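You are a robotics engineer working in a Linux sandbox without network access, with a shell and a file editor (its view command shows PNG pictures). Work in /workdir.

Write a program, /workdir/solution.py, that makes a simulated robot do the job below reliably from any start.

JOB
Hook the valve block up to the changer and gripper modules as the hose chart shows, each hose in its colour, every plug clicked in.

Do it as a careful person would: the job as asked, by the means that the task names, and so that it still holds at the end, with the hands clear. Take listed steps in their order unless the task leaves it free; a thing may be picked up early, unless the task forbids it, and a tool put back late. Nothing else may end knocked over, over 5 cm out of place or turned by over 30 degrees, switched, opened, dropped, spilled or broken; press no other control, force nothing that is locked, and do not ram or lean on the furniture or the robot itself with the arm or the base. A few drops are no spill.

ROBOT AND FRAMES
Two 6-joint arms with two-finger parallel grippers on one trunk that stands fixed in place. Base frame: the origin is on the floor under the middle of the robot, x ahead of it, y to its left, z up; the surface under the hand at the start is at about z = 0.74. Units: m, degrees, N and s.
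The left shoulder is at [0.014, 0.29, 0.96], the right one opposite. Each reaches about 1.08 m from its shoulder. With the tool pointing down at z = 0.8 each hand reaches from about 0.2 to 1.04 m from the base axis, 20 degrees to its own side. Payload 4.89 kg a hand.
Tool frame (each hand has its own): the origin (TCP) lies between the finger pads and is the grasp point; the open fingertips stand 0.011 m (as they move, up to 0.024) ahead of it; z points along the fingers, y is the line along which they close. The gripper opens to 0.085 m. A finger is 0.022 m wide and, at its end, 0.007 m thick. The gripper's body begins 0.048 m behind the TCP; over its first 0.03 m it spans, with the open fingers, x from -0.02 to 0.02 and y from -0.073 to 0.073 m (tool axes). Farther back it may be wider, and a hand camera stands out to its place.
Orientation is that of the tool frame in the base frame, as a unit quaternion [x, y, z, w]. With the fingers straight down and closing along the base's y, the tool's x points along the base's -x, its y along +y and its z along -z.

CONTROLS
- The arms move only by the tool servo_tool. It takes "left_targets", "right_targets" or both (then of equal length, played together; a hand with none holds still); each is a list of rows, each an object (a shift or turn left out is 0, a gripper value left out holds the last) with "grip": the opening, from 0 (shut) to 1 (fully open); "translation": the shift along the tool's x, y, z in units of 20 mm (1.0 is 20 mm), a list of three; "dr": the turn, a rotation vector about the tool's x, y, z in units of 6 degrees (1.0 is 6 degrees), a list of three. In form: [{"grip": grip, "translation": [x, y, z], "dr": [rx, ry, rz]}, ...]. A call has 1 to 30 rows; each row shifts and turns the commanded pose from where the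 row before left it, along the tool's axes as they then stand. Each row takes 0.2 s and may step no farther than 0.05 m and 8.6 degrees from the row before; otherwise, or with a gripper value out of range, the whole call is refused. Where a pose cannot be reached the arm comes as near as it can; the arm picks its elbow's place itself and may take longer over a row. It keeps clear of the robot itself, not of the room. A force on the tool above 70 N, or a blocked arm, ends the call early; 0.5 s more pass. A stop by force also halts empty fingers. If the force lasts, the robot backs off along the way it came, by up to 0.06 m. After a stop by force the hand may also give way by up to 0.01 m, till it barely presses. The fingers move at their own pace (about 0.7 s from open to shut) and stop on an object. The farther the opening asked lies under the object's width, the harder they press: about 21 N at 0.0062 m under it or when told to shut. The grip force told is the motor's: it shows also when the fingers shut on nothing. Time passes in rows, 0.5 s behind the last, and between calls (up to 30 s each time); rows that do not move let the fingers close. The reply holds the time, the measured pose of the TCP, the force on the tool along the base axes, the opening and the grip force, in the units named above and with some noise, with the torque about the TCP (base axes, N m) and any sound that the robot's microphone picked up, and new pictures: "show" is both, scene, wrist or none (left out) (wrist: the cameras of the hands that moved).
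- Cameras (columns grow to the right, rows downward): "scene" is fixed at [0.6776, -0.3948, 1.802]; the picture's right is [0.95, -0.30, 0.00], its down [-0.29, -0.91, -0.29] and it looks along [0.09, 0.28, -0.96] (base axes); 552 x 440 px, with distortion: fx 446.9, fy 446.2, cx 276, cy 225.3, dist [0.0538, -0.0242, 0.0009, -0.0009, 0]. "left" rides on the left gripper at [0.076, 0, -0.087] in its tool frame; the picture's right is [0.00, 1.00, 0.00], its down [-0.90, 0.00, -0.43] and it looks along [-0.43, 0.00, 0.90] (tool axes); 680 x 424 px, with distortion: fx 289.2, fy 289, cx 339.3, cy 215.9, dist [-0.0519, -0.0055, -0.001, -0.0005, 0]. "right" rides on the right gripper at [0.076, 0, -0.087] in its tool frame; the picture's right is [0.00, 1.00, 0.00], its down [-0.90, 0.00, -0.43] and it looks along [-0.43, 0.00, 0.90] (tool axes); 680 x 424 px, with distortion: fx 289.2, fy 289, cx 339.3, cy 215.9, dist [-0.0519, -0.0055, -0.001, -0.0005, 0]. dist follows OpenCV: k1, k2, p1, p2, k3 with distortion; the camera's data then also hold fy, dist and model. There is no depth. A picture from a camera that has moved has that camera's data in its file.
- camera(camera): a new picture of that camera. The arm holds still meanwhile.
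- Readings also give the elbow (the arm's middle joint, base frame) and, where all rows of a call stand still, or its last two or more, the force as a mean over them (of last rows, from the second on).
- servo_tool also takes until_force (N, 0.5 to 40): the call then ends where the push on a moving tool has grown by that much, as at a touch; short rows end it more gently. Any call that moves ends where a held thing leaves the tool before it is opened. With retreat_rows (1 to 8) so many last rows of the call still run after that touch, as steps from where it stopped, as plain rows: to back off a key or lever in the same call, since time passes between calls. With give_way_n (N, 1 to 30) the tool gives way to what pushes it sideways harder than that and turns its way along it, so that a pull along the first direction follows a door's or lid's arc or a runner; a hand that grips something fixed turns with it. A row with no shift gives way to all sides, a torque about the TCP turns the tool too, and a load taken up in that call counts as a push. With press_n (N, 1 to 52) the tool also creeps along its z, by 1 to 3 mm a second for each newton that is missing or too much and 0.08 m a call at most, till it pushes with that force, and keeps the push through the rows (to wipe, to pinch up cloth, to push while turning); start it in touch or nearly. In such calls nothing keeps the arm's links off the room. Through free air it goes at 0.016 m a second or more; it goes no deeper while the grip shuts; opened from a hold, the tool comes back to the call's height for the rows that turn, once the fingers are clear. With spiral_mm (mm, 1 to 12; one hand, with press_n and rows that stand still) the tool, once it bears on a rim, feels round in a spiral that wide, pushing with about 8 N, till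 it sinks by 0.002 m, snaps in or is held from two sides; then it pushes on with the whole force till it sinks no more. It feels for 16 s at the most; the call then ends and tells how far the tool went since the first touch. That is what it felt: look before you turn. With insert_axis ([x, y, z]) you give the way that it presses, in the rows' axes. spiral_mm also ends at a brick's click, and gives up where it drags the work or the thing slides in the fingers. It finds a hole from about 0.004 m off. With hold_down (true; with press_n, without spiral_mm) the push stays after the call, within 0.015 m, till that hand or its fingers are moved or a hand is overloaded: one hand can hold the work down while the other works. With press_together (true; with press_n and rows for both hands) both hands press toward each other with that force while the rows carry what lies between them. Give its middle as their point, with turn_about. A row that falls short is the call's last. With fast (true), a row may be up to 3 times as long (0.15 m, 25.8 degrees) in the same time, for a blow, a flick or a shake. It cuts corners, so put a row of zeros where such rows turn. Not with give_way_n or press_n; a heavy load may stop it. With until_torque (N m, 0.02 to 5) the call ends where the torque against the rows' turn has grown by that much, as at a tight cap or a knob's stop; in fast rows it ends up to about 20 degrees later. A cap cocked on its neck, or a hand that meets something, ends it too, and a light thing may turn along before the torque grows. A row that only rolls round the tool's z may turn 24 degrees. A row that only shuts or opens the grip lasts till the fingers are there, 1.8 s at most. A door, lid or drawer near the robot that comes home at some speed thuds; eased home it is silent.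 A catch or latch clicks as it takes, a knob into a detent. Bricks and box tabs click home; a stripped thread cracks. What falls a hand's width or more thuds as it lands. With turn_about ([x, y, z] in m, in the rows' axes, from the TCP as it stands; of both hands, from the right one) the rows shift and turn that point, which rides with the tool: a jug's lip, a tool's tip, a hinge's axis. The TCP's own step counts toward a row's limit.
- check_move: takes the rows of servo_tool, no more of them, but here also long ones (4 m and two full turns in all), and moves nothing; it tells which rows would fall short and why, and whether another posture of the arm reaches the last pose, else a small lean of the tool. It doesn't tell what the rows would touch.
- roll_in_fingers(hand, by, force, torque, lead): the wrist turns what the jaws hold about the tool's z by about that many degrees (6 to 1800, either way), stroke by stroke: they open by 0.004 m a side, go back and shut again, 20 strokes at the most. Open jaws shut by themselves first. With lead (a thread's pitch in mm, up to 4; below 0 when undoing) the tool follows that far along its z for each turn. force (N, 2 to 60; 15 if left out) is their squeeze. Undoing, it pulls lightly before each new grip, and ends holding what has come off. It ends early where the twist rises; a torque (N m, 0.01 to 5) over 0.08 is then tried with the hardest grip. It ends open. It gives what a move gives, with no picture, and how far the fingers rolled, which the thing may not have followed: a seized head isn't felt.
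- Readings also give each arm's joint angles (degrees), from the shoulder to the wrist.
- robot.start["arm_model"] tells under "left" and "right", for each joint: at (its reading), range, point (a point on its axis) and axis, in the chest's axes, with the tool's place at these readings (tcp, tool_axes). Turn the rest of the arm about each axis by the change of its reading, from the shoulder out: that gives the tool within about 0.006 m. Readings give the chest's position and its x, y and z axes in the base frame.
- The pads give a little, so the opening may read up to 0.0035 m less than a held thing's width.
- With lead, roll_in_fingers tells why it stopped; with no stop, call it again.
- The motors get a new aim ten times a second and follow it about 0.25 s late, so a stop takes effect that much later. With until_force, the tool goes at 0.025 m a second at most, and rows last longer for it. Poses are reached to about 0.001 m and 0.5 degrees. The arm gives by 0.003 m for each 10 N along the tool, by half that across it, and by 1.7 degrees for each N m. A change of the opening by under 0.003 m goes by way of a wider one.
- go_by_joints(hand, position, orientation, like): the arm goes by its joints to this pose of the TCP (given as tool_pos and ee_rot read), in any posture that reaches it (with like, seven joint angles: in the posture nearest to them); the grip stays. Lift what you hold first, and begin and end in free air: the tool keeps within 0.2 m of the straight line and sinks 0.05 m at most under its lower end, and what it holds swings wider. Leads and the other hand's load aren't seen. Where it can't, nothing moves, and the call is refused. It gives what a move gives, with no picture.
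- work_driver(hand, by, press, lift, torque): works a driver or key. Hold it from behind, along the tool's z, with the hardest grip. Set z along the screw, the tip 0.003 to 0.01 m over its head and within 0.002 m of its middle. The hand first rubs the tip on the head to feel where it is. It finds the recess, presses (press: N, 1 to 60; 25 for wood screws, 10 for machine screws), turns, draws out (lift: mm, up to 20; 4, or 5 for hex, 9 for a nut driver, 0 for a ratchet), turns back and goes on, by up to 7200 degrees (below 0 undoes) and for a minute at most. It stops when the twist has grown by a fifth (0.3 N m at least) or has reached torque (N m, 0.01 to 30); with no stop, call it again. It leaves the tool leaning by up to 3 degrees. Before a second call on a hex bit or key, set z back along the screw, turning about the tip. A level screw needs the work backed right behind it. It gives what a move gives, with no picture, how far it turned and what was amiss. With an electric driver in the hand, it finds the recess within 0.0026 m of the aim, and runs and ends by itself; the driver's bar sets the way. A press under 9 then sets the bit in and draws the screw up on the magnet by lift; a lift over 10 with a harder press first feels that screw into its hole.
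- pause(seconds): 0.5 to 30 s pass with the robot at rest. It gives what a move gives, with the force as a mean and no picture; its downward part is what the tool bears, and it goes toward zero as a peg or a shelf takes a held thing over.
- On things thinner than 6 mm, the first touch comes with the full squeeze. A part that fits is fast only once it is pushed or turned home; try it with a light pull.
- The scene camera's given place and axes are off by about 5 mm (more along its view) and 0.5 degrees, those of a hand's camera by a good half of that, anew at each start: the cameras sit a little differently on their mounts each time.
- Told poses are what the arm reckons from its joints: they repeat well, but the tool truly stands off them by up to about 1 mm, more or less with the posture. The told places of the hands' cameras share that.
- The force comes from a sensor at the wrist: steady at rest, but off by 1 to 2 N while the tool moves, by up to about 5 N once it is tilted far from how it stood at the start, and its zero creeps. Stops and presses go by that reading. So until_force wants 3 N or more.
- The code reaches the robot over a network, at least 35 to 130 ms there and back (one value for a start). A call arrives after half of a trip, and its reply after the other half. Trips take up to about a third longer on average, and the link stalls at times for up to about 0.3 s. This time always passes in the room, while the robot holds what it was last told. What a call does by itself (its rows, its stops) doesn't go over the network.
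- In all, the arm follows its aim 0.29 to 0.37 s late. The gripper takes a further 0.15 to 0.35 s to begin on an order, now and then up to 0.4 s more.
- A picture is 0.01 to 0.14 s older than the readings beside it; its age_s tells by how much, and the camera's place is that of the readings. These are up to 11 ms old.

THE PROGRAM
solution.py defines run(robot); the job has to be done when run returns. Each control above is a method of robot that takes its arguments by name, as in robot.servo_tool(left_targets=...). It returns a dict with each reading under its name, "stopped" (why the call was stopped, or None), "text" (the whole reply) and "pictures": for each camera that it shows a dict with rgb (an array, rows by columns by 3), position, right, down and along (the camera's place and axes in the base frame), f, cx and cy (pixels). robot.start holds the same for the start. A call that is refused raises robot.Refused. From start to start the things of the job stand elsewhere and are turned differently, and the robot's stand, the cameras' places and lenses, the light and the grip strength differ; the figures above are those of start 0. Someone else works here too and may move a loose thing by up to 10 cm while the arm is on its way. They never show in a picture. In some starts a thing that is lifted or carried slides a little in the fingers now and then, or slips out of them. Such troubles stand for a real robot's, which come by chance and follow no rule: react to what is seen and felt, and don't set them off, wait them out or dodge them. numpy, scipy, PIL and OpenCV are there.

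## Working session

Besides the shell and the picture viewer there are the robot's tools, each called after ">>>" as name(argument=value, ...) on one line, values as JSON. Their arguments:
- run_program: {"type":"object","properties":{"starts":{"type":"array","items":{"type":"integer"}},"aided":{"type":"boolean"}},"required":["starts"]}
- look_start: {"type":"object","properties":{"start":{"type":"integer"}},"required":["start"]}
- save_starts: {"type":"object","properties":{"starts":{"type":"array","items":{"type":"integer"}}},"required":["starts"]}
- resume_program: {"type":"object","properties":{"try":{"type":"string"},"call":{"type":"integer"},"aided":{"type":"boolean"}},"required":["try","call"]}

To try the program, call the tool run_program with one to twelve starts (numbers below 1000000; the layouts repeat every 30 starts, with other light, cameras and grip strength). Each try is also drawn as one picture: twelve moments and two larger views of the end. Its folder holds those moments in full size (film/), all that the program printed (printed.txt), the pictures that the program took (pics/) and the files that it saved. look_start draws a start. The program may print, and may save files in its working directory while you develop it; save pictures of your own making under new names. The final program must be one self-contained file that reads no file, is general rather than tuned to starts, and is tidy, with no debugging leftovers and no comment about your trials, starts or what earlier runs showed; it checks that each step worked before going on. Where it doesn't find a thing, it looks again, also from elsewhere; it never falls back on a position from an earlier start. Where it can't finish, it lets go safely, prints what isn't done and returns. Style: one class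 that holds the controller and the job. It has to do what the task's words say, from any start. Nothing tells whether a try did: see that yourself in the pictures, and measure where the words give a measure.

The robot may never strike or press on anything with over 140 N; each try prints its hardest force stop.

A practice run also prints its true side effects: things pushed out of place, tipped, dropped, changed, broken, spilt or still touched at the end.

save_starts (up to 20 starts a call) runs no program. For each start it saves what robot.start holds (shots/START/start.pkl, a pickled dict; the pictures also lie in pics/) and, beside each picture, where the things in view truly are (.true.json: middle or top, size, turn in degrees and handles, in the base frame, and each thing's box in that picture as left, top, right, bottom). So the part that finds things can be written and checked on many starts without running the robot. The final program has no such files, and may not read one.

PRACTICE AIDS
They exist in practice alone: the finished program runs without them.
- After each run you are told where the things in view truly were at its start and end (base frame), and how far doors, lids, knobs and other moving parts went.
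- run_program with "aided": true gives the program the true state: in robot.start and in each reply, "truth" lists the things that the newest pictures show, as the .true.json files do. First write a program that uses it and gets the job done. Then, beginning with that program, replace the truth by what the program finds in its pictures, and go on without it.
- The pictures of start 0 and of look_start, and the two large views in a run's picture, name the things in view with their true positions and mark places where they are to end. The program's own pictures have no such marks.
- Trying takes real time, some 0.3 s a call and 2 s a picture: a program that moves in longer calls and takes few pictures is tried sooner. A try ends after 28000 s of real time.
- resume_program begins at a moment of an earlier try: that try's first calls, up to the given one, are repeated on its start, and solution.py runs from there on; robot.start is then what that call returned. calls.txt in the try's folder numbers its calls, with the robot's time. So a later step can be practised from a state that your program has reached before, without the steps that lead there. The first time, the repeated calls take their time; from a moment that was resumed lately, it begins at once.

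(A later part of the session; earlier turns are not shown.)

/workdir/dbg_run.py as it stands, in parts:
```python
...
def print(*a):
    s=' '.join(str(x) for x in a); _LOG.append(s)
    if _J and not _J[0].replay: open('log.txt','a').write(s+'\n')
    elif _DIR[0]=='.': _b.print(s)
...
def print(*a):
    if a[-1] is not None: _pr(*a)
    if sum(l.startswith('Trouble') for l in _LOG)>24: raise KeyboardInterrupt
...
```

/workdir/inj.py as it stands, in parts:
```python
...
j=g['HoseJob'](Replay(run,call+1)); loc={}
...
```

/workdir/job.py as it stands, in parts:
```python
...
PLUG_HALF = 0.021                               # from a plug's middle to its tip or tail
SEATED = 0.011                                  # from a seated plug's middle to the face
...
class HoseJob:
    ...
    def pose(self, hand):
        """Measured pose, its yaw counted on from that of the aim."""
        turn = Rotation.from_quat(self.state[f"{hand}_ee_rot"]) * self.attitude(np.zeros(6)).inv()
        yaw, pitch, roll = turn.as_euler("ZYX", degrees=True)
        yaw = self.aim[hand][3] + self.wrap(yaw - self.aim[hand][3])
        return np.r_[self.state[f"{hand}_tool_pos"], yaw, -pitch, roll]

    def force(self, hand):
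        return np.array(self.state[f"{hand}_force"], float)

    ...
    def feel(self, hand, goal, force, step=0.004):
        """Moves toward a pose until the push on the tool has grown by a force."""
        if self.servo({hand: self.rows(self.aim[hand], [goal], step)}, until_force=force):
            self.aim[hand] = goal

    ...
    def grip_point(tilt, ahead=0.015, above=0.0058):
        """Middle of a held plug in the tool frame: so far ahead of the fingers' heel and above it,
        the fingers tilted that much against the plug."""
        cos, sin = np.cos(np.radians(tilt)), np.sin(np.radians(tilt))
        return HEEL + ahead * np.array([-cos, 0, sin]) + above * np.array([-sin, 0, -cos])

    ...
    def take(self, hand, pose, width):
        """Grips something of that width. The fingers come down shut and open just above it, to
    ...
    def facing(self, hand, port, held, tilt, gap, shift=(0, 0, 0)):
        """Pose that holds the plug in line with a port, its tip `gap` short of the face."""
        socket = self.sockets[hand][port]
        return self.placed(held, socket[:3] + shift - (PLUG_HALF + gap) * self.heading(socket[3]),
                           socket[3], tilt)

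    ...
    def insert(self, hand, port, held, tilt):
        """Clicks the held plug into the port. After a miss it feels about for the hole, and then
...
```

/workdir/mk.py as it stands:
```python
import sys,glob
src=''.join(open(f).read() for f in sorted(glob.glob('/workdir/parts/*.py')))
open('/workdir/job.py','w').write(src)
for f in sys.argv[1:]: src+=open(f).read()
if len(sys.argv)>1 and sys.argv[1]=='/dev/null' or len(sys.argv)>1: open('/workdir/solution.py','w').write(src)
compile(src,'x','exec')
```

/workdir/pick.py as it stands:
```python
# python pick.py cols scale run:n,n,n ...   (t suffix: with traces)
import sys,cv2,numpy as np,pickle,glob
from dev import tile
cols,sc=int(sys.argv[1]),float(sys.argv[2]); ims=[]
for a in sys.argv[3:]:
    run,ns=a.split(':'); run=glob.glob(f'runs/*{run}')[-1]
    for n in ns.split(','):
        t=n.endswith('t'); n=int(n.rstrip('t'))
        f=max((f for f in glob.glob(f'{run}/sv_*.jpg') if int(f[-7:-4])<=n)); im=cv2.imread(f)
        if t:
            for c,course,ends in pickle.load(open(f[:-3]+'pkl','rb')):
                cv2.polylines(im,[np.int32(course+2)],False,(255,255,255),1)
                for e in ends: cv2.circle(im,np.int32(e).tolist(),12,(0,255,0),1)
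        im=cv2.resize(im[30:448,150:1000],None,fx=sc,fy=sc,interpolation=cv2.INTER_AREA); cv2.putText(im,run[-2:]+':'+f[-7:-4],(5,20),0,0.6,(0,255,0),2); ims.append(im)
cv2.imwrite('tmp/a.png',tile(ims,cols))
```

```bash
cd /workdir; cat job.py | sed -n 930,1303p
```

```text
    def hoisting(self, hand, start, port, side, tilt):
        """The flight of a hose to a port, its other plug landing on that side of it."""
        end = self.over_port(hand, port, self.grip_point(tilt), tilt, 0.065)
        return self.flight(start, HANG, self.ports[port, 1] + 0.28 * side, end)

    def connect_first(self, hand, plug, port, side):
        """Hoists a loose hose by a plug, and clicks that into a port."""
        held, tilt = self.pick_plug(hand, plug, port)
        self.trailing = self.ports[port, 1] + 0.24 * side
        self.fly(hand, self.hoisting(hand, self.aim[hand], port, side, tilt))
        self.setbacks.pop()
        self.insert(hand, port, held, tilt)

    def connect_second(self, hand, plug, port, anchor):
        """Carries a begun hose's loose plug to its port, the hose kept slack, and clicks it in."""
        held, tilt = self.pick_plug(hand, plug, port)
        start = self.aim[hand]
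        lifted = self.backed(start, CARRY - start[2])
        lifted[0] = min(lifted[0], self.ports[port, 0] - 0.05)
        toward = (self.ports[anchor] - lifted[:3]) * [1, 1, 0]
        slack = toward * max(1 - 0.33 / np.linalg.norm(toward), 0)
        self.tow(hand, self.shifted(self.backed(start, 0.02), 0.1 * slack), self.shifted(lifted, 0.6 * slack),
                 self.over_port(hand, port, held, tilt, 0.065))
        self.setbacks.pop()
        self.trailing = self.ports[port, 1]
        self.insert(hand, port, held, tilt)

    def held_plug(self, hand, port, held, tilt, swing):
        """Place in the tool frame and tilt of the plug as a picture shows it, and the line of
        sight, along which its place stays uncertain; None if it doesn't show there."""
        self.carry(hand, self.over_port(hand, port, held, tilt), step=0.025, rest=1, show="wrist")
        shot, pose = self.shot(hand, self.state["pictures"][hand]), self.pose(hand)
        back = self.attitude(pose).inv()
        at = pose[:3] + back.inv().apply(held)
        sight = (at - shot.eye) / np.linalg.norm(at - shot.eye)
        spread = [[*0.003 * np.cross(sight, LEFT), 0, 0], [*0.001 * LEFT, 0, 0], [0, 0, 0, 0, swing]]
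        plug = self.fit_plug([shot], self.wanted_colour(port), [*at, pose[3], pose[4] - tilt],
                             spread, (2.5, 1.8, 1.2, 0.9, 0.7, 0.7))
        if plug.score < 0.35 or abs(plug.pitch) > 20 or abs(plug.yaw) > 90:
            return None
        return back.apply(plug.at - pose[:3]) * [1, 0, 1], pose[4] - plug.pitch, back.apply(sight)

    def push(self, hand, port, held, tilt, shift, force):
        """Pushes the plug toward its seat until it resists; gives how far its tip is in."""
        self.feel(hand, self.facing(hand, port, held, tilt, SEATED - PLUG_HALF - 0.012, shift), force, step=0.0016)
        pose, socket = self.pose(hand), self.sockets[hand][port]
        middle = pose[:3] + self.attitude(pose).apply(held)
        return (middle - socket[:3]) @ self.heading(socket[3]) + PLUG_HALF

    def push_by_tail(self, hand, port, tilt):
        """Pushes home a plug whose tip is in, from behind, with its hose between the fingers.
        The hand aims upward, since the arm sags under the load and a drooping plug jams."""
        behind = self.grip_point(tilt, 0.0185 + PLUG_HALF, 0.016)
        self.holder = None
        self.set_grip(hand, 2 * PLUG_RADIUS + 0.006)
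        self.go(hand, self.facing(hand, port, behind, tilt, -0.001), step=0.008)
        self.set_grip(hand, 2 * HOSE_RADIUS + 0.002)
        self.push(hand, port, behind, tilt, 0.011 * UP, 20)

    def insert(self, hand, port, held, tilt):
        """Clicks the held plug into the port. After a miss it feels about for the hole, and then
        allows for the plug's having turned in the fingers."""
        for swing in (0, 7):
            seen = self.held_plug(hand, port, held, tilt, swing)
            if seen is None:
                continue
            held, tilt, sight = seen
            for attempt, up in enumerate((0, 0.003, -0.003, 0)):
                self.carry(hand, self.facing(hand, port, held, tilt, 0.007, up * UP), step=0.012)
                depth = self.push(hand, port, held, tilt, up * UP, 12)
                if "snap" not in self.heard and 0.003 < depth < 0.012:
                    depth = self.push(hand, port, held, tilt, up * UP, 18)
                    if "snap" not in self.heard and depth > 0.012:
                        self.push_by_tail(hand, port, tilt)
                if "snap" in self.heard:
                    self.seated[port] = self.wanted_colour(port)
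                    self.let_go(hand)
                    return
                if self.holder is None:
                    self.seats_in_doubt = True
                    raise RuntimeError("the plug slid in the fingers and did not click")
                if depth > 0.012:
                    break
                if attempt == 0 and 0.002 < abs(depth) < 0.006:
                    held = held - sight * depth / self.attitude(self.aim[hand]).apply(sight)[0]
            self.carry(hand, self.facing(hand, port, held, tilt, 0.011), step=0.012)
        raise RuntimeError("the plug would not click in")

    def seat_scores(self, shot, hand, port, outs):
        """How well a shot shows a port's plug standing out of its seat by these distances."""
        socket = self.sockets[hand][port]
        parts = np.c_[socket[:3] - np.outer(SEATED + outs, self.heading(socket[3])),
                      np.tile([socket[3], 0], (len(outs), 1))]
        return self.agreement([shot], self.wanted_colour(port), self.plug_pattern(1.2), parts)

    def check_seats(self):
        """Looks which plugs are seated, and clicks in anew one that stands out of its port."""
        outs = np.arange(-0.002, 0.011, 0.0005)
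        for ports in np.array_split(np.arange(len(self.ports)), 4):
            middle = self.ports[ports].mean(axis=0) - 0.015 * AHEAD
            hand = "left" if middle[1] > 0 else "right"
            self.make_room(hand)
            scores = np.zeros((len(ports), len(outs)))
            for side in (0, 0.06, -0.06):
                shot = self.look_from(hand, self.viewpoint(middle, 0.22, 0, 60, side), grip=1)
                scores = np.maximum(scores, [self.seat_scores(shot, hand, port, outs) for port in ports])
                home = (scores.max(axis=1) > 0.35) & (outs[scores.argmax(axis=1)] < 0.004)
                if all(home == np.isin(ports, list(self.seated))):
                    break
            for port, seated, score in zip(ports.tolist(), home, scores):
                if seated:
                    self.seated[port] = self.wanted_colour(port)
                elif self.seated.pop(port, None) is not None:
                    self.trailing = self.ports[port, 1]
                    if score.max() > 0.35:
                        self.reseat(hand, port, outs[score.argmax()])
        self.seats_in_doubt = False

    def reseat(self, hand, port, out):
        held = self.grip_point(20)
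        self.take(hand, self.facing(hand, port, held, 20, out + SEATED - PLUG_HALF), 2 * PLUG_RADIUS)
        self.carry(hand, self.facing(hand, port, held, 20, 0.011), step=0.005)
        self.insert(hand, port, held, 20)

    # ------------------------------------------------------------- drawing out

    def hose_holds(self, scene, hose):
        """Places to take a hose by, the best first: in the open, and near a loose plug."""
        clutter, tethered = self.clutter(scene, [hose]), hose.ends[0].port is not None
        holds = []
        for index in range(8, len(hose.course) - 6, 2):
            at, run = hose.course[index], hose.course[index + 2] - hose.course[index - 2]
            behind, ahead = index * HOSE_STEP, max(HOSE_LENGTH - index * HOSE_STEP, 0.03)
            hold = Record(colour=hose.colour, at=at, yaw=np.degrees(np.arctan2(run[1], run[0])), eye=scene.eye,
                          behind=behind, drop=(ahead if tethered else max(ahead, behind)) + 2 * PLUG_HALF)
            rest = self.body(np.delete(hose.course, np.s_[index - 6:index + 7], axis=0), hose.ends)
            hold.cost = (3 * self.hemming(hold, np.r_[clutter, rest]) + self.setbacks_at(at)
                         + 6 * (ahead if tethered else min(ahead, behind)))
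            if at[0] > self.ports[:, 0].mean() - APRON + 0.008 and (behind > 0.18 or not tethered):
                holds.append(hold)
        return sorted(holds, key=lambda hold: hold.cost)

    def drawing(self, pose, hold, anchor):
        """The flight that lays a plug of a hose in the open, in reach of the hand that needs it."""
        face = self.ports[:, 0].mean()
        if anchor is None:
            side = np.sign(pose[1] + 1e-6)
            landing, end = -0.05 * side, [face - APRON + 0.15, 0.22 * side]
        else:
            port = next(sum(row[:2]) - anchor for row in self.chart if anchor in row[:2])
            side = np.sign(anchor - port)
            landing = self.ports[anchor, 1] + 0.16 * side
            end = [face - APRON + 0.115 + 0.2 * hold.drop, landing - 0.6 * hold.drop * side]
        path = self.flight(pose, hold.drop, landing, np.r_[end, BENCH + 0.045, 0, 0, 0])
        if anchor is not None:
            tail = self.ports[anchor] - (SEATED + PLUG_HALF) * AHEAD
            spans = path[1:, :3] - tail
            path[1:, :3] = tail + spans * np.minimum(0.95 * hold.behind / np.linalg.norm(spans, axis=1), 1)[:, None]
        return path

    def draw_out(self, scene, hose):
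        """Takes a hose whose plugs can't be got at by the hose itself, and lays it on top."""
        anchor = hose.ends[0].port
        for hold, hand, turn in product(self.hose_holds(scene, hose), SIDE, (0, 180)):
            pose = self.placed(HEEL * UP, hold.at, self.wrap((hold.yaw + 90) % 180 - 90 + turn), 0)
            path = np.vstack([pose, self.drawing(pose, hold, anchor)])
            if SIDE[hand] * hold.at[1] > -0.1 and self.clears_blocks(pose) and self.reaches(hand, path).all():
                break
        else:
            self.setbacks.append(hose.course[len(hose.course) // 2])
            raise RuntimeError("there is no place to take the hose by")
        self.setbacks.append(hold.at)
        self.make_room(hand)
        piece = self.locate_part(self.close_look(hand, hold, pose[3]), hold, self.hose_pattern)
        tip = np.r_[piece.at[:2], BENCH if piece.at[2] < BENCH + 0.005 else piece.at[2] - 0.0035]
        pose = self.placed(HEEL * UP, tip, pose[3] + self.wrap(piece.yaw - hold.yaw), 0)
        if piece.score < 0.4 or not self.clears_blocks(pose):
            raise RuntimeError("the hose is not where it was seen")
        self.take(hand, pose, 2 * HOSE_RADIUS)
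        path = self.drawing(pose, hold, anchor)
        for stop in (path[0], path[:2].mean(axis=0), *path[1:]):
            self.tow(hand, stop)
        self.setbacks.pop()
        self.let_go(hand)

    def drawing_cost(self, hose):
        """Cost of drawing a hose out; it grows with each setback along the hose."""
        places = np.reshape(self.setbacks, (-1, 3))[:, :2]
        along = cKDTree(hose.course[:, :2]).query(places)[0] < 0.012
        along &= cKDTree([plug.at[:2] for plug in hose.ends]).query(places)[0] > 0.025
        return 2.4 + 0.8 * np.sum(along) + 3 * (len(hose.course) < 30)

    # --------------------------------------------------------------------- job

    def wanted_colour(self, port):
        return next(row[2] for row in self.chart if port in row[:2])

    def open_rows(self):
        return [row for row in self.chart if not all(port in self.seated for port in row[:2])]

    def arch(self, row):
        """The course that a row's hose is likely to take once it is connected."""
        one, other = self.ports[list(row[:2])] - (SEATED + PLUG_HALF) * AHEAD
        depth = np.sqrt(max((HOSE_LENGTH / 2 - 0.02) ** 2 - ((one - other)[1] / 2) ** 2, 0))
        share = np.linspace(-1, 1, 80)[:, None]
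        return (one + other) / 2 + share * (one - other) / 2 - depth * (1 - np.abs(share) ** 1.6) * AHEAD

    def landings(self, row):
        """Each port to begin a row with and side for the other plug to land on, with its cost."""
        landings = []
        for (port, second), side in product(permutations(row[:2]), (1, -1)):
            at = self.ports[port] + [-0.18, 0.24 * side, BENCH + PLUG_RADIUS - self.ports[port, 2]]
            if self.ports[-1, 1] - WING + 0.2 < at[1] < self.ports[0, 1] + WING - 0.2:
                trailing = Record(at=at, yaw=90 * side, pitch=0)
                stranded = all(self.plug_grasp(hand, trailing, second) is None for hand in SIDE)
                landings.append((port, side, stranded + 0.3 * (side != np.sign(port - second))))
        return landings

    def first_moves(self, hose, landings):
        """For each plug of a hose that can be hoisted, the best way to do so. The other plug had
        best land on the side toward which the hose is bent."""
        runs = np.diff(hose.course, axis=0)
        bend = np.sign(np.cross(runs[:-1], runs[1:])[:, 2].sum())
        moves = []
        for plug, natural in zip(hose.ends, (-bend, bend)):
            options = []
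            for (port, side, cost), hand in product(landings, SIDE):
                pose = self.plug_grasp(hand, plug, port)
                if pose is not None and self.reaches(hand, self.hoisting(hand, pose, port, side, pose[4])).all():
                    across = max(-SIDE[hand] * self.ports[port, 1], 0) + max(-SIDE[hand] * plug.at[1], 0) / 3
                    options.append(Record(cost=cost + 0.25 * (side != natural) + 2 * across,
                                          plug=plug, hand=hand, port=port, side=side))
            moves += sorted(options, key=lambda move: move.cost)[:1]
        return moves

    def clashes(self, scene, hose, plug, rows):
        """What it costs to hoist a hose by a plug while each of the other hoses, by its index, still
        lies loose, and once each of the rows is connected."""
        near = cKDTree(hose.course[:, :2])
        colours = self.sample(scene.maps, self.on_map(scene, hose.course))[:, :BRASS]
        costs = {row: self.hemming(plug, self.arch(row), 0.025)
                 + 0.15 * (near.query(self.arch(row)[:, :2])[0].min() < 0.01) for row in rows}
        for index, other in enumerate(scene.hoses):
            gaps, places = near.query(other.course[:, :2])
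            crossings = colours[places[gaps < 0.004]]
            on_top = np.any(crossings[:, other.colour] > np.maximum(crossings[:, hose.colour], 0.3))
            costs[index] = 1.5 * self.hemming(plug, self.body(other.course, other.ends)) + 0.8 * on_top
        return costs

    def possible_moves(self, scene, rows):
        """The ways to begin each row with each hose of its colour; one is to draw it out first."""
        clutter = self.clutter(scene, scene.hoses)
        landings = {row: self.landings(row) for row in rows}
        moves = {}
        for index, hose in enumerate(scene.hoses):
            doubt = 1.5 * (len(hose.ends) == 1)
            for row in (row for row in rows if row[2] == hose.colour):
                moves[row, index] = self.first_moves(hose, landings[row])
                for move in moves[row, index]:
                    far = hose.course[np.linalg.norm(hose.course - self.tail(move.plug), axis=1) > 0.015]
                    own = self.body(far, [end for end in hose.ends if end is not move.plug])
                    move.cost += (1.5 * self.hemming(move.plug, np.r_[clutter, own]) + doubt
                                  + self.setbacks_at(move.plug.at))
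                    move.clashes = self.clashes(scene, hose, move.plug, rows)
                moves[row, index].append(Record(cost=self.drawing_cost(hose) + doubt, plug=None, clashes={}))
        return moves

    def plan(self, scene, rows):
        """Hose and move to go on with, so that all rows cost the least in the end."""
        moves = self.possible_moves(scene, rows)

        @lru_cache(maxsize=None)
        def best(left, unused):
            plans = [(12.0 * len(left), None, None)]
            for row, index in product(left, unused):
                if (row, index) in moves:
                    around = [done for done in rows if done not in left] + list(unused - {index})
                    later = 0.97 * best(left - {row}, unused - {index})[0]
                    plans += [(later + move.cost + sum(move.clashes.get(thing, 0) for thing in around),
                               scene.hoses[index], move) for move in moves[row, index]]
            return min(plans, key=lambda plan: plan[0])

        return best(frozenset(rows), frozenset(range(len(scene.hoses))))[1:]

    def begin_row(self, rows):
        """Chooses a row and a hose for it, and plugs in its first end."""
        middle = (self.ports[0, 1] + self.ports[-1, 1]) / 2 + 0.04 * np.sin(2 * self.fruitless)
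        scene = self.survey({hand: middle + 0.25 * side for hand, side in SIDE.items()}, {row[2] for row in rows})
        hose, move = self.plan(scene, rows)
        if hose is None:
            raise RuntimeError("no hose of a wanted colour is in sight")
        if move.plug is None:
            self.draw_out(scene, hose)
        else:
            self.strangers = [end for other in scene.hoses if other is not hose for end in other.ends]
            self.connect_first(move.hand, move.plug, move.port, move.side)

    def follow_hose(self, anchor):
        """The view from above and the hose of a seated plug; it looks anew while in doubt."""
        between = self.ports[anchor, 1] + np.clip((self.trailing - self.ports[anchor, 1]) / 2, -0.15, 0.15)
        sightings = []
        for offset in (0, 0.1, -0.1):
            place = between + offset + 0.04 * np.sin(2 * self.fruitless)
            hand = "left" if place > 0 else "right"
            self.make_room(hand)
            scene = self.survey({hand: place}, [self.seated[anchor]])
            hose = next(hose for hose in scene.hoses if hose.ends[0].port == anchor)
            sightings.append((scene, hose))
            if len(hose.ends) == 2 and hose.certainty > 3:
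                break
        return max(sightings, key=lambda seen: (len(seen[1].ends), seen[1].certainty))

    def finish_row(self, row):
        """Follows the hose from the row's seated plug, and plugs in its other end."""
        anchor, port = row[:2] if row[0] in self.seated else row[1::-1]
        scene, hose = self.follow_hose(anchor)
        plug = hose.ends[-1]
        if plug.port is None:
            self.trailing = plug.at[1]
            hands = sorted(SIDE, key=lambda hand: -SIDE[hand] * (2 * self.ports[port, 1] + plug.at[1]))
            hands = [hand for hand in hands if self.plug_grasp(hand, plug, port) is not None]
            setbacks = self.setbacks_at(plug.at)
            if hands and setbacks + 0.5 < self.drawing_cost(hose):
                self.connect_second(hands[setbacks // 2 % len(hands)], plug, port, anchor)
                return
        elif self.fruitless % 2 == 0:
            self.seats_in_doubt = True
            raise RuntimeError("the hose's other end is not in sight")
        self.draw_out(scene, hose)

    def step(self):
        """Does the next thing that is needed; tells whether all is done and checked."""
        self.recover()
        if not self.chart:
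            self.find_ports()
            shots = self.calibrate("left") + self.calibrate("right")
            self.share_sockets()
            self.chart = self.read_chart(shots)
        if self.seats_in_doubt or not self.open_rows():
            self.check_seats()
        rows = self.open_rows()
        begun = [row for row in rows if row[0] in self.seated or row[1] in self.seated]
        if begun:
            self.finish_row(begun[0])
        elif rows:
            self.begin_row(rows)
        return not rows

    def withdraw(self):
        self.recover()
        self.move({hand: [self.rest_pose(hand)] for hand in SIDE}, grip=1)

    def attempt(self, action):
        """Gives what an action gives, or None if it met with trouble."""
        try:
            return action()
        except (RuntimeError, self.robot.Refused) as trouble:
            print(f"Trouble: {trouble}.")
            return None

    def run(self):
        most = 0
        while self.fruitless < 16 and not self.attempt(self.step):
            self.fruitless = 0 if len(self.seated) > most else self.fruitless + 1
            most = max(most, len(self.seated))
        self.attempt(self.withdraw)
        if not self.chart:
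            print("Not done: no hose is connected.")
        elif self.open_rows():
            print("Not done: the hoses of valves", *(self.chart.index(row) + 1 for row in self.open_rows()))


def run(robot):
    HoseJob(robot).run()
```

```bash
cd /workdir; ls runs | tail -30; ls runs/019_start48; cat ends.py; python ends.py 019_start48 019_start55 019_start59 019_start54 019_start56 019_start58
```

```text
012_start34
013_start35
013_start36
013_start37
013_start38
013_start39
013_start40
013_start41
013_start42
013_start43
013_start45
013_start46
013_start47
014_start40
015_start40
016_start40
017_start40
018_start40
019_start48
019_start49
019_start50
019_start51
019_start52
019_start53
019_start54
019_start55
019_start56
019_start57
019_start58
019_start59
calls.txt
film
film.png
log.pkl
log.txt
pics
printed.txt
solution.py
sv_022.jpg
sv_022.pkl
sv_043.jpg
sv_043.pkl
sv_059.jpg
sv_059.pkl
sv_080.jpg
sv_080.pkl
sv_096.jpg
sv_096.pkl
sv_119.jpg
sv_119.pkl
sv_135.jpg
sv_135.pkl
sv_156.jpg
sv_156.pkl
sv_172.jpg
sv_172.pkl
sv_193.jpg
sv_193.pkl
sv_209.jpg
sv_209.pkl
sv_230.jpg
sv_230.pkl
sv_246.jpg
sv_246.pkl
sv_267.jpg
sv_267.pkl
sv_269.jpg
sv_269.pkl
sv_271.jpg
sv_271.pkl
sv_279.jpg
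sv_279.pkl
sv_282.jpg
sv_282.pkl
sv_285.jpg
sv_285.pkl
sv_308.jpg
sv_308.pkl
sv_324.jpg
sv_324.pkl
sv_335.jpg
sv_335.pkl
sv_347.jpg
sv_347.pkl
sv_368.jpg
sv_368.pkl
sv_385.jpg
sv_385.pkl
sv_407.jpg
sv_407.pkl
# python ends.py run... : last seat-check pictures
import sys,glob,os,cv2,numpy as np
rows=[]
for r in sys.argv[1:]:
    fs=sorted(glob.glob(f'runs/{r}/pics/*.png'),key=lambda f:int(os.path.basename(f).split('_')[0]))[-4:]
    ims=[cv2.imread(f)[60:260,170:510] for f in fs]
    im=np.hstack(ims); cv2.putText(im,r,(5,190),0,0.5,(0,255,0),1); rows.append(im)
cv2.imwrite('tmp/b.png',np.vstack(rows))
```

View /workdir/tmp/b.png

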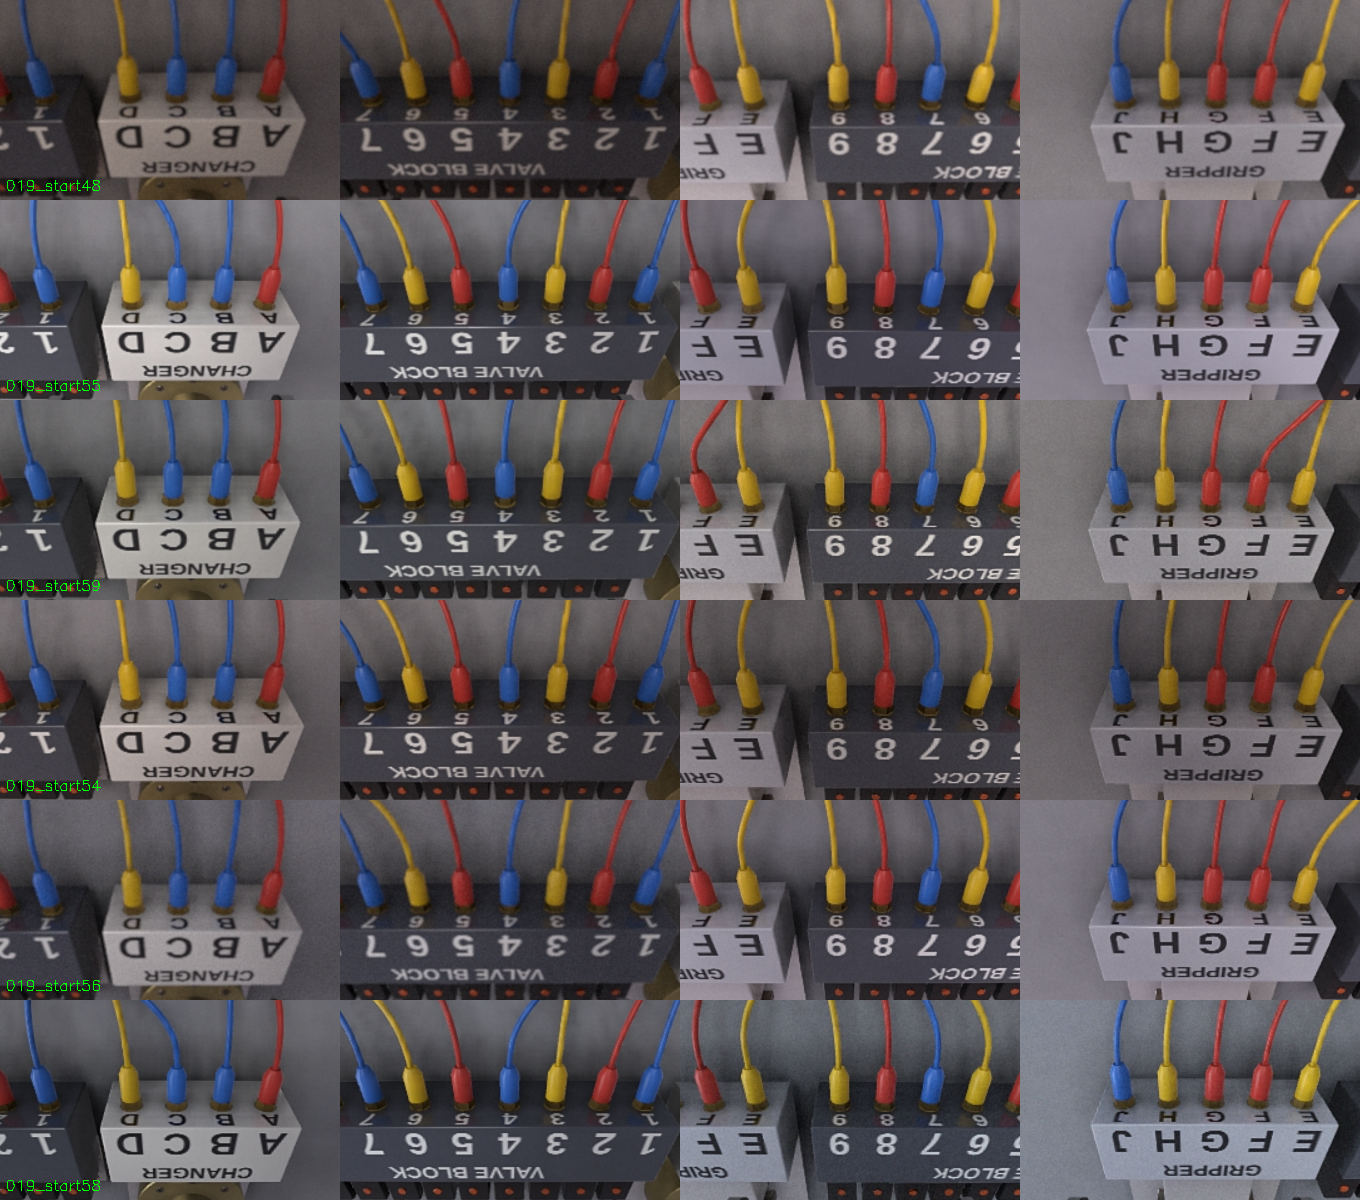

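```bash
cd /workdir; cat inj.py; tail -5 runs/019_start48/calls.txt; cat dbg_base.py | head -80; cat dbg_run.py; ls tmp/*.py
```

```text
# python inj.py run call body.py : solution.py = job + debug + state of that run at that call + body (defines body(j,loc))
import sys,base64,subprocess
from dev import *
run,call=sys.argv[1],int(sys.argv[2])
g={'print':lambda *a:0}; src=open(f'runs/{run}/solution.py').read(); exec(src[:src.index('import pickle as _pk')],g)
j=g['HoseJob'](Replay(run,call+1)); loc={}
try: j.run()
except Done:
    tb=sys.exc_info()[2]
    while tb:
        if tb.tb_frame.f_code.co_name in('insert',): loc={k:v for k,v in tb.tb_frame.f_locals.items() if k in('hand','port','held','tilt')}
        tb=tb.tb_next
st={k:v for k,v in vars(j).items() if k not in('robot','state')}
s=open('job.py').read()+open('dbg_base.py').read()+open('dbg_run.py').read()+open(sys.argv[3]).read()
s+=f'''
import base64
def run(robot):
    r=_Rec(robot); j=HoseJob(r); j.replay=False; _J[:]=[j]
    st,loc=_pk.loads(base64.b64decode({base64.b64encode(pickle.dumps((st,loc)))!r})); vars(j).update(st)
    try: body(j,**loc)
    except Exception: _b.print(_tb.format_exc()[-900:])
    finally: r.save(); _b.print('\\n'.join(_LOG)[-1500:])
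'''
open('solution.py','w').write(s); print(loc)
424 1236.3 s servo_tool
425 1240.1 s servo_tool
426 1244.2 s servo_tool
427 1246.0 s servo_tool
428 1249.4 s servo_tool


import pickle as _pk, time as _time
class _Rec:
    def __init__(s, r):
        s._r = r; s.start = r.start; s.Refused = r.Refused; s.log = [('start', {}, s._strip(r.start))]
    def _strip(s, d):
        d = dict(d)
        if d.get('pictures'): d['pictures'] = {k: {a: b for a, b in v.items() if a != 'rgb'} for k, v in d['pictures'].items()}
        return d
    def __getattr__(s, name):
        f = getattr(s._r, name)
        def call(**kw):
            out = f(**kw); s.log.append((name, kw, s._strip(out)))
            if len(s.log) % 20 == 0: s.save()
            return out
        return call
    def save(s): _pk.dump(s.log, open('log.pkl', 'wb'))
import builtins as _b, traceback as _tb, os as _os
_LOG=[]; _DIR=['.']
def print(*a):
    s=' '.join(str(x) for x in a); _LOG.append(s)
    if _J and not _J[0].replay: open('log.txt','a').write(s+'\n')
    elif _DIR[0]=='.': _b.print(s)
_J=[]
def _f(x):
    if isinstance(x,Record):
        if hasattr(x,'ends'): return 'H['+','.join(_f(e) for e in x.ends)+f' c{x.certainty:.0f}]'
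        if hasattr(x,'at'): return f"{'RYB'[x.colour]}({x.at[0]:.3f},{x.at[1]:.3f}"+(f",{x.at[2]:.4f}" if abs(x.at[2]-0.747)>1e-6 else '')+f" y{x.yaw:.0f}"+(f" p{x.pitch:.0f}" if getattr(x,'pitch',0) else '')+f" s{getattr(x,'score',0):.2f})"
        if hasattr(x,'hoses'): return f'scene({len(x.plugs)},{"".join(str(len(h.ends)) for h in x.hoses)},c{min([h.certainty for h in x.hoses],default=0):.1f})'
        return '#'
    if isinstance(x,np.ndarray): return str(np.round(x,4).tolist()).replace(' ','') if x.size<8 else '#'
    if isinstance(x,(float,np.floating)): return f'{x:.4f}'
    if isinstance(x,(list,tuple)): return '('+','.join(_f(e) for e in x)+')' if len(x)<10 else '#'
    if isinstance(x,dict): return '{'+','.join(f'{k}:{_f(v)}' for k,v in x.items())+'}' if len(x)<4 else '#'
    return '#' if callable(x) else str(x)
def _n(s): return len(s.robot.log)-1 if not s.replay else s.robot.i
def _wrap(name,pre,post):
    if not hasattr(HoseJob,name): return
    f=getattr(HoseJob,name)
    def g(s,*a,**k):
        if pre: print(f'[{_n(s)}]',name,*(pre(s,a) if callable(pre) else [_f(x) for x in a]))
        out=f(s,*a,**k)
        if post: print(f'  [{_n(s)}]',name,post(s,a,out) if callable(post) else _f(out))
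        return out
    setattr(HoseJob,name,g)
_pan=HoseJob.panorama
def _p(s,*a,**k): s._views=_pan(s,*a,**k); return s._views
HoseJob.panorama=_p
def _sv(s,a,sc):
    V=s._views; src=np.argmin([np.abs(sc.ground[...,1]-v.eye[1])+~v.seen for v in V],axis=0)
    im=sum(v.rgb*(src==k)[...,None] for k,v in enumerate(V)); im=np.uint8(np.clip(im*150/np.median(im[sc.seen]),0,255))[:,:,::-1].copy()
    cv2.imwrite(f'{_DIR[0]}/sv_{_n(s):03d}.jpg',im)
    _pk.dump([(h.colour,s.on_map(sc,h.course),[s.on_map(sc,e.at) for e in h.ends]) for h in sc.hoses],open(f'{_DIR[0]}/sv_{_n(s):03d}.pkl','wb'))
    return _f(sc)
_N='ABCD123456789EFGHJ'
_wrap('connect_first',lambda s,a:[a[0],_f(a[1]),_N[a[2]],a[3]],0); _wrap('connect_second',lambda s,a:[a[0],_f(a[1]),_N[a[2]],'from',_N[a[3]]],0)
_wrap('draw_out',lambda s,a:[_f(a[1])],0); _wrap('survey',0,_sv); _wrap('locate_part',0,1); _wrap('cover',0,lambda s,a,o:o or None)
_wrap('read_chart',0,lambda s,a,o:''.join(_N[r[1]]+'ryb'[r[2]] for r in o))
_wrap('held_plug',0,lambda s,a,o:f'{_f(o[0]-a[2])} tilt {o[1]:.0f} was {a[3]:.0f}' if o else 'unseen')
_wrap('take',0,lambda s,a,o:f"short {np.linalg.norm(s.pose(a[0])[:3]-a[1][:3]):.4f} op {s.opening(a[0])} F {s.force(a[0])}")
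_wrap('push',0,lambda s,a,o:f"{o:.4f} {s.heard}")
_wrap('check_seats',0,lambda s,a,o:'missing '+''.join(c for i,c in enumerate(_N) if i not in s.seated)); _wrap('reseat',1,0); _wrap('push_by_tail',1,0)
_wrap('servo',0,lambda s,a,o:f"heard {s.heard} {s.state['stopped']}" if s.heard.replace('snap','') else None)
_pr=print
def print(*a):
    if a[-1] is not None: _pr(*a)
    if sum(l.startswith('Trouble') for l in _LOG)>24: raise KeyboardInterrupt
def run(robot,replay=False):
    r=robot if replay else _Rec(robot); j=HoseJob(r); j.replay=replay; _J[:]=[j]
    try: j.run()
    except KeyboardInterrupt: pass
    except Exception: _pr(_tb.format_exc()); _b.print(_tb.format_exc()[-600:])
    finally:
        if not replay: r.save(); _b.print(len(j.seated),'seated; draws',sum('draw_out' in l for l in _LOG),'|',' '.join(l[9:50] for l in _LOG if l.startswith('Trouble'))[:400])
tmp/body1.py
tmp/body2.py
tmp/body3.py
tmp/dump.py
tmp/job_v1.py
tmp/job_v2.py
```

```bash
cd /workdir; grep -n -i -E "pop|snap|thud|click" runs/019_start48/calls.txt | head -40; cat tmp/dump.py; python tmp/dump.py 019_start48 246 286
```

```text
import pickle,sys,numpy as np
from scipy.spatial.transform import Rotation
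L=pickle.load(open(f'runs/{sys.argv[1]}/log.pkl','rb'))
for i in range(int(sys.argv[2]),int(sys.argv[3])+1):
    n,kw,o=L[i]
    hs=[h for h in ('left','right') if f'{h}_targets' in kw]
    for h in hs:
        t=Rotation.from_quat(o[f'{h}_ee_rot'])*Rotation.from_quat([0,1,0,0]).inv(); y,p,r=t.as_euler('ZYX',degrees=True)
        print(i,h[0],len(kw[f'{h}_targets']),'g',kw[f'{h}_targets'][0].get('grip') and round(kw[f'{h}_targets'][0].get('grip'),2),kw.get('until_force',''),o[f'{h}_tool_pos'],'%.0f %.0f %.0f'%(y,-p,r),'F',o[f'{h}_force'],'op',o[f'{h}_opening'],o[f'{h}_finger_force'],(o['stopped'] or '')[:60],o.get('heard') or '')
246 l 5 g 1  [0.7257, 0.298, 0.9939] -0 -18 -0 F [-0.7, 0.2, 0.9] op 0.0853 0.1  
246 r 5 g 1  [0.7258, -0.2024, 0.9938] 0 -18 -0 F [0.8, 1.0, -0.4] op 0.085 0.0  
247 l 10 g None  [0.4599, 0.5999, 1.0503] -0 0 -0 F [-0.7, -0.2, -0.1] op 0.0853 0.1  
248 r 8 g 0  [0.8615, -0.4071, 0.869] 14 10 0 F [-0.1, 0.5, -0.3] op 0.0 21.8  
249 r 4 g 0  [0.8335, -0.3006, 0.8686] 14 10 0 F [0.2, 0.1, -0.2] op 0.0 21.4  
250 r 4 g 0  [0.7983, -0.3103, 0.7996] 14 20 -0 F [0.0, 0.6, -0.2] op 0.0 21.7  
251 r 5 g None 6 [0.8044, -0.309, 0.7845] 14 20 -0 F [-0.6, 0.1, 0.2] op 0.0 21.9  
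252 r 1 g 0.27  [0.8044, -0.3091, 0.7845] 15 20 -0 F [-0.5, 0.2, -0.2] op 0.0227 0.1  
253 r 6 g None 12 [0.8105, -0.3069, 0.7677] 15 20 -0 F [-1.0, 0.8, 0.0] op 0.0227 0.0  
254 r 1 g 0.0  [0.8105, -0.3068, 0.7676] 15 20 -0 F [-0.7, 0.9, 0.3] op 0.014 28.4  
255 r 8 g None  [0.8105, -0.3075, 0.8653] 0 55 0 F [-0.8, 0.3, 0.0] op 0.014 29.2  
256 r 10 g None 5 [0.775, -0.3079, 1.2871] 0 55 -0 F [-0.6, 0.4, -1.1] op 0.014 28.9  
257 r 30 g None  [0.711, -0.285, 1.2878] 0 55 -0 F [-0.4, 0.3, -0.1] op 0.014 28.0  
258 r 30 g None  [0.7721, -0.0046, 0.9167] -0 40 0 F [-1.8, 0.5, 0.1] op 0.014 28.7  
259 r 5 g None  [0.8497, -0.0044, 0.8641] -0 20 0 F [-0.3, 0.2, -0.3] op 0.014 28.6  
260 r 3 g None  [0.8604, -0.0043, 0.8281] -0 20 -0 F [-0.8, 0.6, 0.5] op 0.014 29.1  
261 r 3 g None  [0.8648, -0.0041, 0.8] -0 20 -0 F [-0.6, 0.2, 0.1] op 0.014 29.1  
262 r 19 g None 12 [0.8784, -0.0044, 0.8009] 0 19 -0 F [0.5, 0.8, 0.2] op 0.014 28.7 stopped in row 13 (right hand): the force on the tool change 
263 r 10 g None 18 [0.8819, -0.0042, 0.8006] 0 20 -0 F [-1.8, 0.1, -0.2] op 0.014 29.0 stopped in row 8 (right hand): the force on the tool changed snap
264 r 1 g 0.27  [0.8818, -0.0043, 0.8007] -0 20 0 F [-0.5, 0.6, -0.1] op 0.0223 0.0  
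265 r 3 g None  [0.8507, -0.0047, 0.8854] -0 20 0 F [-0.6, 0.4, -0.6] op 0.0223 0.0  
266 r 6 g 1  [0.7741, -0.1246, 1.0335] -0 14 0 F [-0.5, 1.3, -0.5] op 0.0853 0.1  
267 r 5 g 1  [0.7255, -0.1242, 0.9938] -0 -17 -0 F [1.0, -0.2, -0.5] op 0.0853 0.0  
268 r 5 g 1  [0.7742, -0.0248, 1.0337] -0 14 0 F [-0.3, 0.1, -0.1] op 0.0853 0.0  
269 r 5 g 1  [0.7256, -0.0242, 0.9935] 0 -18 -0 F [1.3, 0.5, 0.0] op 0.0853 0.1  
270 r 6 g 1  [0.7749, -0.2246, 1.0336] -0 14 0 F [-0.1, 1.0, 0.3] op 0.0853 0.1  
271 r 5 g 1  [0.7255, -0.2248, 0.9943] 0 -18 0 F [0.8, 0.3, -0.1] op 0.0853 0.1  
272 r 11 g None  [0.4615, -0.5999, 1.0501] -0 -0 -0 F [-0.1, 0.3, -0.7] op 0.0853 0.1  
273 l 13 g 1  [0.8779, 0.299, 0.9089] -0 18 0 F [-1.3, -0.3, -0.5] op 0.0853 0.0  
274 l 6 g 1  [0.8794, 0.1006, 0.9103] -0 18 0 F [-1.7, -0.3, -0.3] op 0.0853 0.0  
275 l 15 g None  [0.4594, 0.5999, 1.0495] -0 -0 -0 F [-0.6, -0.3, -0.2] op 0.0853 0.1  
276 r 17 g 1  [0.8793, -0.0633, 0.911] 0 18 0 F [-0.4, 0.4, -0.1] op 0.0853 0.0  
277 r 5 g 1  [0.88, -0.2274, 0.9108] 0 18 -0 F [0.0, 1.1, 0.0] op 0.0853 0.0  
278 r 6 g 1  [0.775, -0.0874, 1.0339] 0 14 -0 F [-0.1, 0.1, -0.3] op 0.0853 0.1  
279 r 5 g 1  [0.7262, -0.0878, 0.9938] 0 -18 0 F [1.5, 0.7, -0.3] op 0.0853 0.1  
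280 r 13 g None  [0.4589, -0.6, 1.0499] 0 0 0 F [0.3, 0.6, -0.5] op 0.0853 0.0  
281 l 16 g 1  [0.7744, 0.012, 1.0335] 0 14 -0 F [-1.1, 0.1, -0.1] op 0.0853 0.0  
282 l 5 g 1  [0.726, 0.0125, 0.9939] 0 -18 0 F [0.1, -0.2, 0.9] op 0.0853 0.1  
283 l 15 g None  [0.4606, 0.6006, 1.0509] 0 -0 0 F [-0.6, -0.1, 0.1] op 0.0853 0.1  
284 r 13 g 1  [0.775, -0.1883, 1.0324] -0 14 -0 F [-0.5, 0.5, -0.7] op 0.0853 0.0  
285 r 5 g 1  [0.7248, -0.189, 0.9939] 0 -18 0 F [0.7, 0.3, -0.1] op 0.0853 0.0  
286 r 11 g None  [0.4596, -0.6007, 1.0501] 0 -0 0 F [0.5, 1.2, -0.4] op 0.0853 0.1  
```

```bash
cd /workdir; cat > tmp/body4.py <<'E'

def body(j, **loc):
    hand='right'
    for port in (10, 11):
        held=j.grip_point(20)
        j.take(hand, j.facing(hand,port,held,20,SEATED-PLUG_HALF), 0.014)
        p0=j.pose(hand)
        for F in (3,4,6,10,20):
            j.feel(hand, j.facing(hand,port,held,20,0.011), F, step=0.0012)
            print('pull',port,F,np.round(j.pose(hand)[:3]-p0[:3],4), j.force(hand), j.heard, (j.state['stopped'] or '')[:120])
            if 'pop' in j.heard or not j.state['stopped']: break
        j.insert(hand,port,held,20)
E
python mk.py; python inj.py 019_start48 427 tmp/body4.py
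```

```text
{}
```

>>> resume_program(try="019_start48", call=427)

```text
start 48: the program ran to its end; ended at 1300 s after 30 calls; force stops 0; side effects: none; picture: runs/020_start48/film.png
truly, at the start (base frame, m): blue hose middle [0.67, 0.024, 0.745]; blue plug middle [0.789, 0.081, 0.747], turned -78.0 degrees; blue plug middle [0.801, 0.036, 0.747], turned -71.0 degrees; red hose middle [0.734, 0.229, 0.743]; red plug middle [0.863, 0.254, 0.747], turned -89.0 degrees; red plug middle [0.864, 0.21, 0.747], turned -89.0 degrees; yellow hose middle [0.827, 0.472, 0.743]; yellow plug middle [0.957, 0.49, 0.747], turned -92.0 degrees; yellow plug middle [0.956, 0.446, 0.747], turned -92.0 degrees; blue hose middle [0.701, -0.356, 0.743]; blue plug middle [0.821, -0.304, 0.747], turned -76.0 degrees; blue plug middle [0.832, -0.347, 0.747], turned -76.0 degrees; red hose middle [0.676, 0.109, 0.743]; red plug middle [0.791, 0.173, 0.747], turned -71.0 degrees; red plug middle [0.805, 0.131, 0.747], turned -71.0 degrees; yellow hose middle [0.721, 0.379, 0.743]
truly, at the end (base frame, m): blue hose middle [0.774, 0.205, 0.76]; blue plug middle [0.894, 0.305, 0.78], turned -90.0 degrees; blue plug middle [0.894, 0.1, 0.78], turned -90.0 degrees; red hose middle [0.775, 0.274, 0.759]; red plug middle [0.894, 0.375, 0.78], turned -90.0 degrees; red plug middle [0.894, 0.17, 0.78], turned -90.0 degrees; yellow hose middle [0.771, -0.059, 0.769]; yellow plug middle [0.894, -0.14, 0.78], turned -90.0 degrees; yellow plug middle [0.894, 0.03, 0.78], turned 89.0 degrees; blue hose middle [0.805, -0.134, 0.769]; blue plug middle [0.894, -0.005, 0.78], turned -90.0 degrees; blue plug middle [0.894, -0.28, 0.78], turned 90.0 degrees; red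 hose middle [0.772, -0.123, 0.756]; red plug middle [0.894, -0.04, 0.78], turned -90.0 degrees; red plug middle [0.894, -0.21, 0.78], turned -90.0 degrees; yellow hose middle [0.768, 0.199, 0.759]
  [5] take short 0.0004 op 0.014 F [-0.7  1.6  0.1]
pull 10 3 [0.     0.     0.0001] [-0.2  1.2  0.2]  stopped in row 3 (right hand): the force on the tool changed by as much as was asked; the commanded pose now lies on the
pull 10 4 [-0.0002 -0.0001  0.    ] [ 0.8  1.  -0.4]  stopped in row 3 (right hand): the force on the tool changed by as much as was asked; the commanded pose now lies on the
pull 10 6 [-0.0002 -0.0002  0.0001] [0.1 0.8 0. ]  stopped in row 3 (right hand): the force on the tool changed by as much as was asked; the commanded pose now lies on the
  [9] servo heard pop None
pull 10 10 [-0.0214 -0.0005 -0.0009] [ 0.   0.6 -0.7] pop 
  [10] held_plug [0.0004,-0.0,0.0003] tilt 20 was 20
  [12] push 0.0079 
  [13] push 0.0111 snap
  [20] take short 0.0005 op 0.014 F [-0.9  3.   0.2]
pull 11 3 [0. 0. 0.] [0.  1.3 0. ]  stopped in row 3 (right hand): the force on the tool changed by as much as was asked; the commanded pose now lies on the
pull 11 4 [-0.0002  0.     -0.0001] [ 0.3  1.2 -0.5]  stopped in row 3 (right hand): the force on the tool changed by as much as was asked; the commanded pose now lies on the
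pull 11 6 [-0.0002  0.0002 -0.0001] [0.4 0.9 0.2]  stopped in row 4 (right hand): the force on the tool changed by as much as was asked; the commanded pose now lies on the
  [24] servo heard pop None
pull 11 10 [-0.0214  0.0002 -0.0002] [ 0.4  0.3 -0.8] pop 
  [25] held_plug [0.0004,0.0,0.0003] tilt 20 was 20
  [27] push 0.0081 
  [28] push 0.0101 snap
```

```bash
cd /workdir; python tmp/dump.py 019_start57 218 232; python pick.py 2 0.6 019_start57:218,231,305,356 019_start48:267,285
```

```text
218 l 5 g 1  [0.7257, 0.2843, 0.9933] 0 -18 0 F [0.6, 0.9, -1.0] op 0.0851 0.1  
218 r 5 g 1  [0.7256, -0.2155, 0.9941] -0 -18 -0 F [0.6, 0.9, 0.5] op 0.0847 0.0  
219 l 10 g None  [0.4592, 0.5999, 1.0499] 0 0 -0 F [0.4, 0.3, -1.2] op 0.0851 0.0  
220 r 14 g 0  [0.9123, -0.05, 0.869] 73 10 0 F [-0.2, 0.7, 0.2] op 0.0 23.7  
221 r 4 g 0  [0.8065, -0.0195, 0.8693] 73 10 0 F [0.0, 0.4, 0.1] op 0.0 23.9  
222 r 4 g 0  [0.7965, -0.0529, 0.8003] 73 20 -0 F [-0.6, 0.6, 0.8] op 0.0 23.3  
223 r 5 g None 6 [0.798, -0.0471, 0.7851] 73 20 -0 F [-0.9, 0.6, 0.8] op 0.0 23.5  
224 r 1 g 0.27  [0.798, -0.0471, 0.7851] 73 20 -0 F [-0.9, 0.4, 0.8] op 0.0228 0.0  
225 r 6 g None 12 [0.8011, -0.0419, 0.7717] 73 20 -0 F [0.6, -0.9, 4.8] op 0.0232 0.1  
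226 r 1 g 0.0  [0.8005, -0.0426, 0.7713] 73 20 -0 F [-0.9, -0.5, 6.2] op 0.0137 32.9  
227 r 15 g None  [0.7979, -0.0498, 0.8098] 59 26 -0 F [-0.9, 0.4, 0.4] op 0.0 24.0 stopped in row 7 (right hand): the held thing left the tool; 
228 r 1 g 0.27  [0.7976, -0.0496, 0.8101] 60 26 -0 F [-1.2, 1.0, 0.3] op 0.0228 0.0  
229 r 3 g None  [0.7771, -0.0842, 0.8905] 60 26 -0 F [-1.0, 0.6, 0.1] op 0.0228 0.0  
230 l 13 g 1  [0.7751, 0.2183, 1.0328] 0 14 0 F [0.0, 0.0, -0.2] op 0.0851 0.0  
230 r 13 g 1  [0.7758, -0.2827, 1.034] -0 14 0 F [0.0, 0.1, 0.1] op 0.0851 0.1  
231 l 5 g 1  [0.7259, 0.2177, 0.9935] -0 -18 -0 F [0.6, 0.9, -1.3] op 0.0851 0.0  
231 r 5 g 1  [0.7255, -0.282, 0.9937] 0 -18 0 F [0.6, 0.4, 0.0] op 0.0851 0.0  
232 l 11 g None  [0.4608, 0.6003, 1.0505] -0 0 -0 F [0.3, -0.8, -1.4] op 0.0851 0.1  
```

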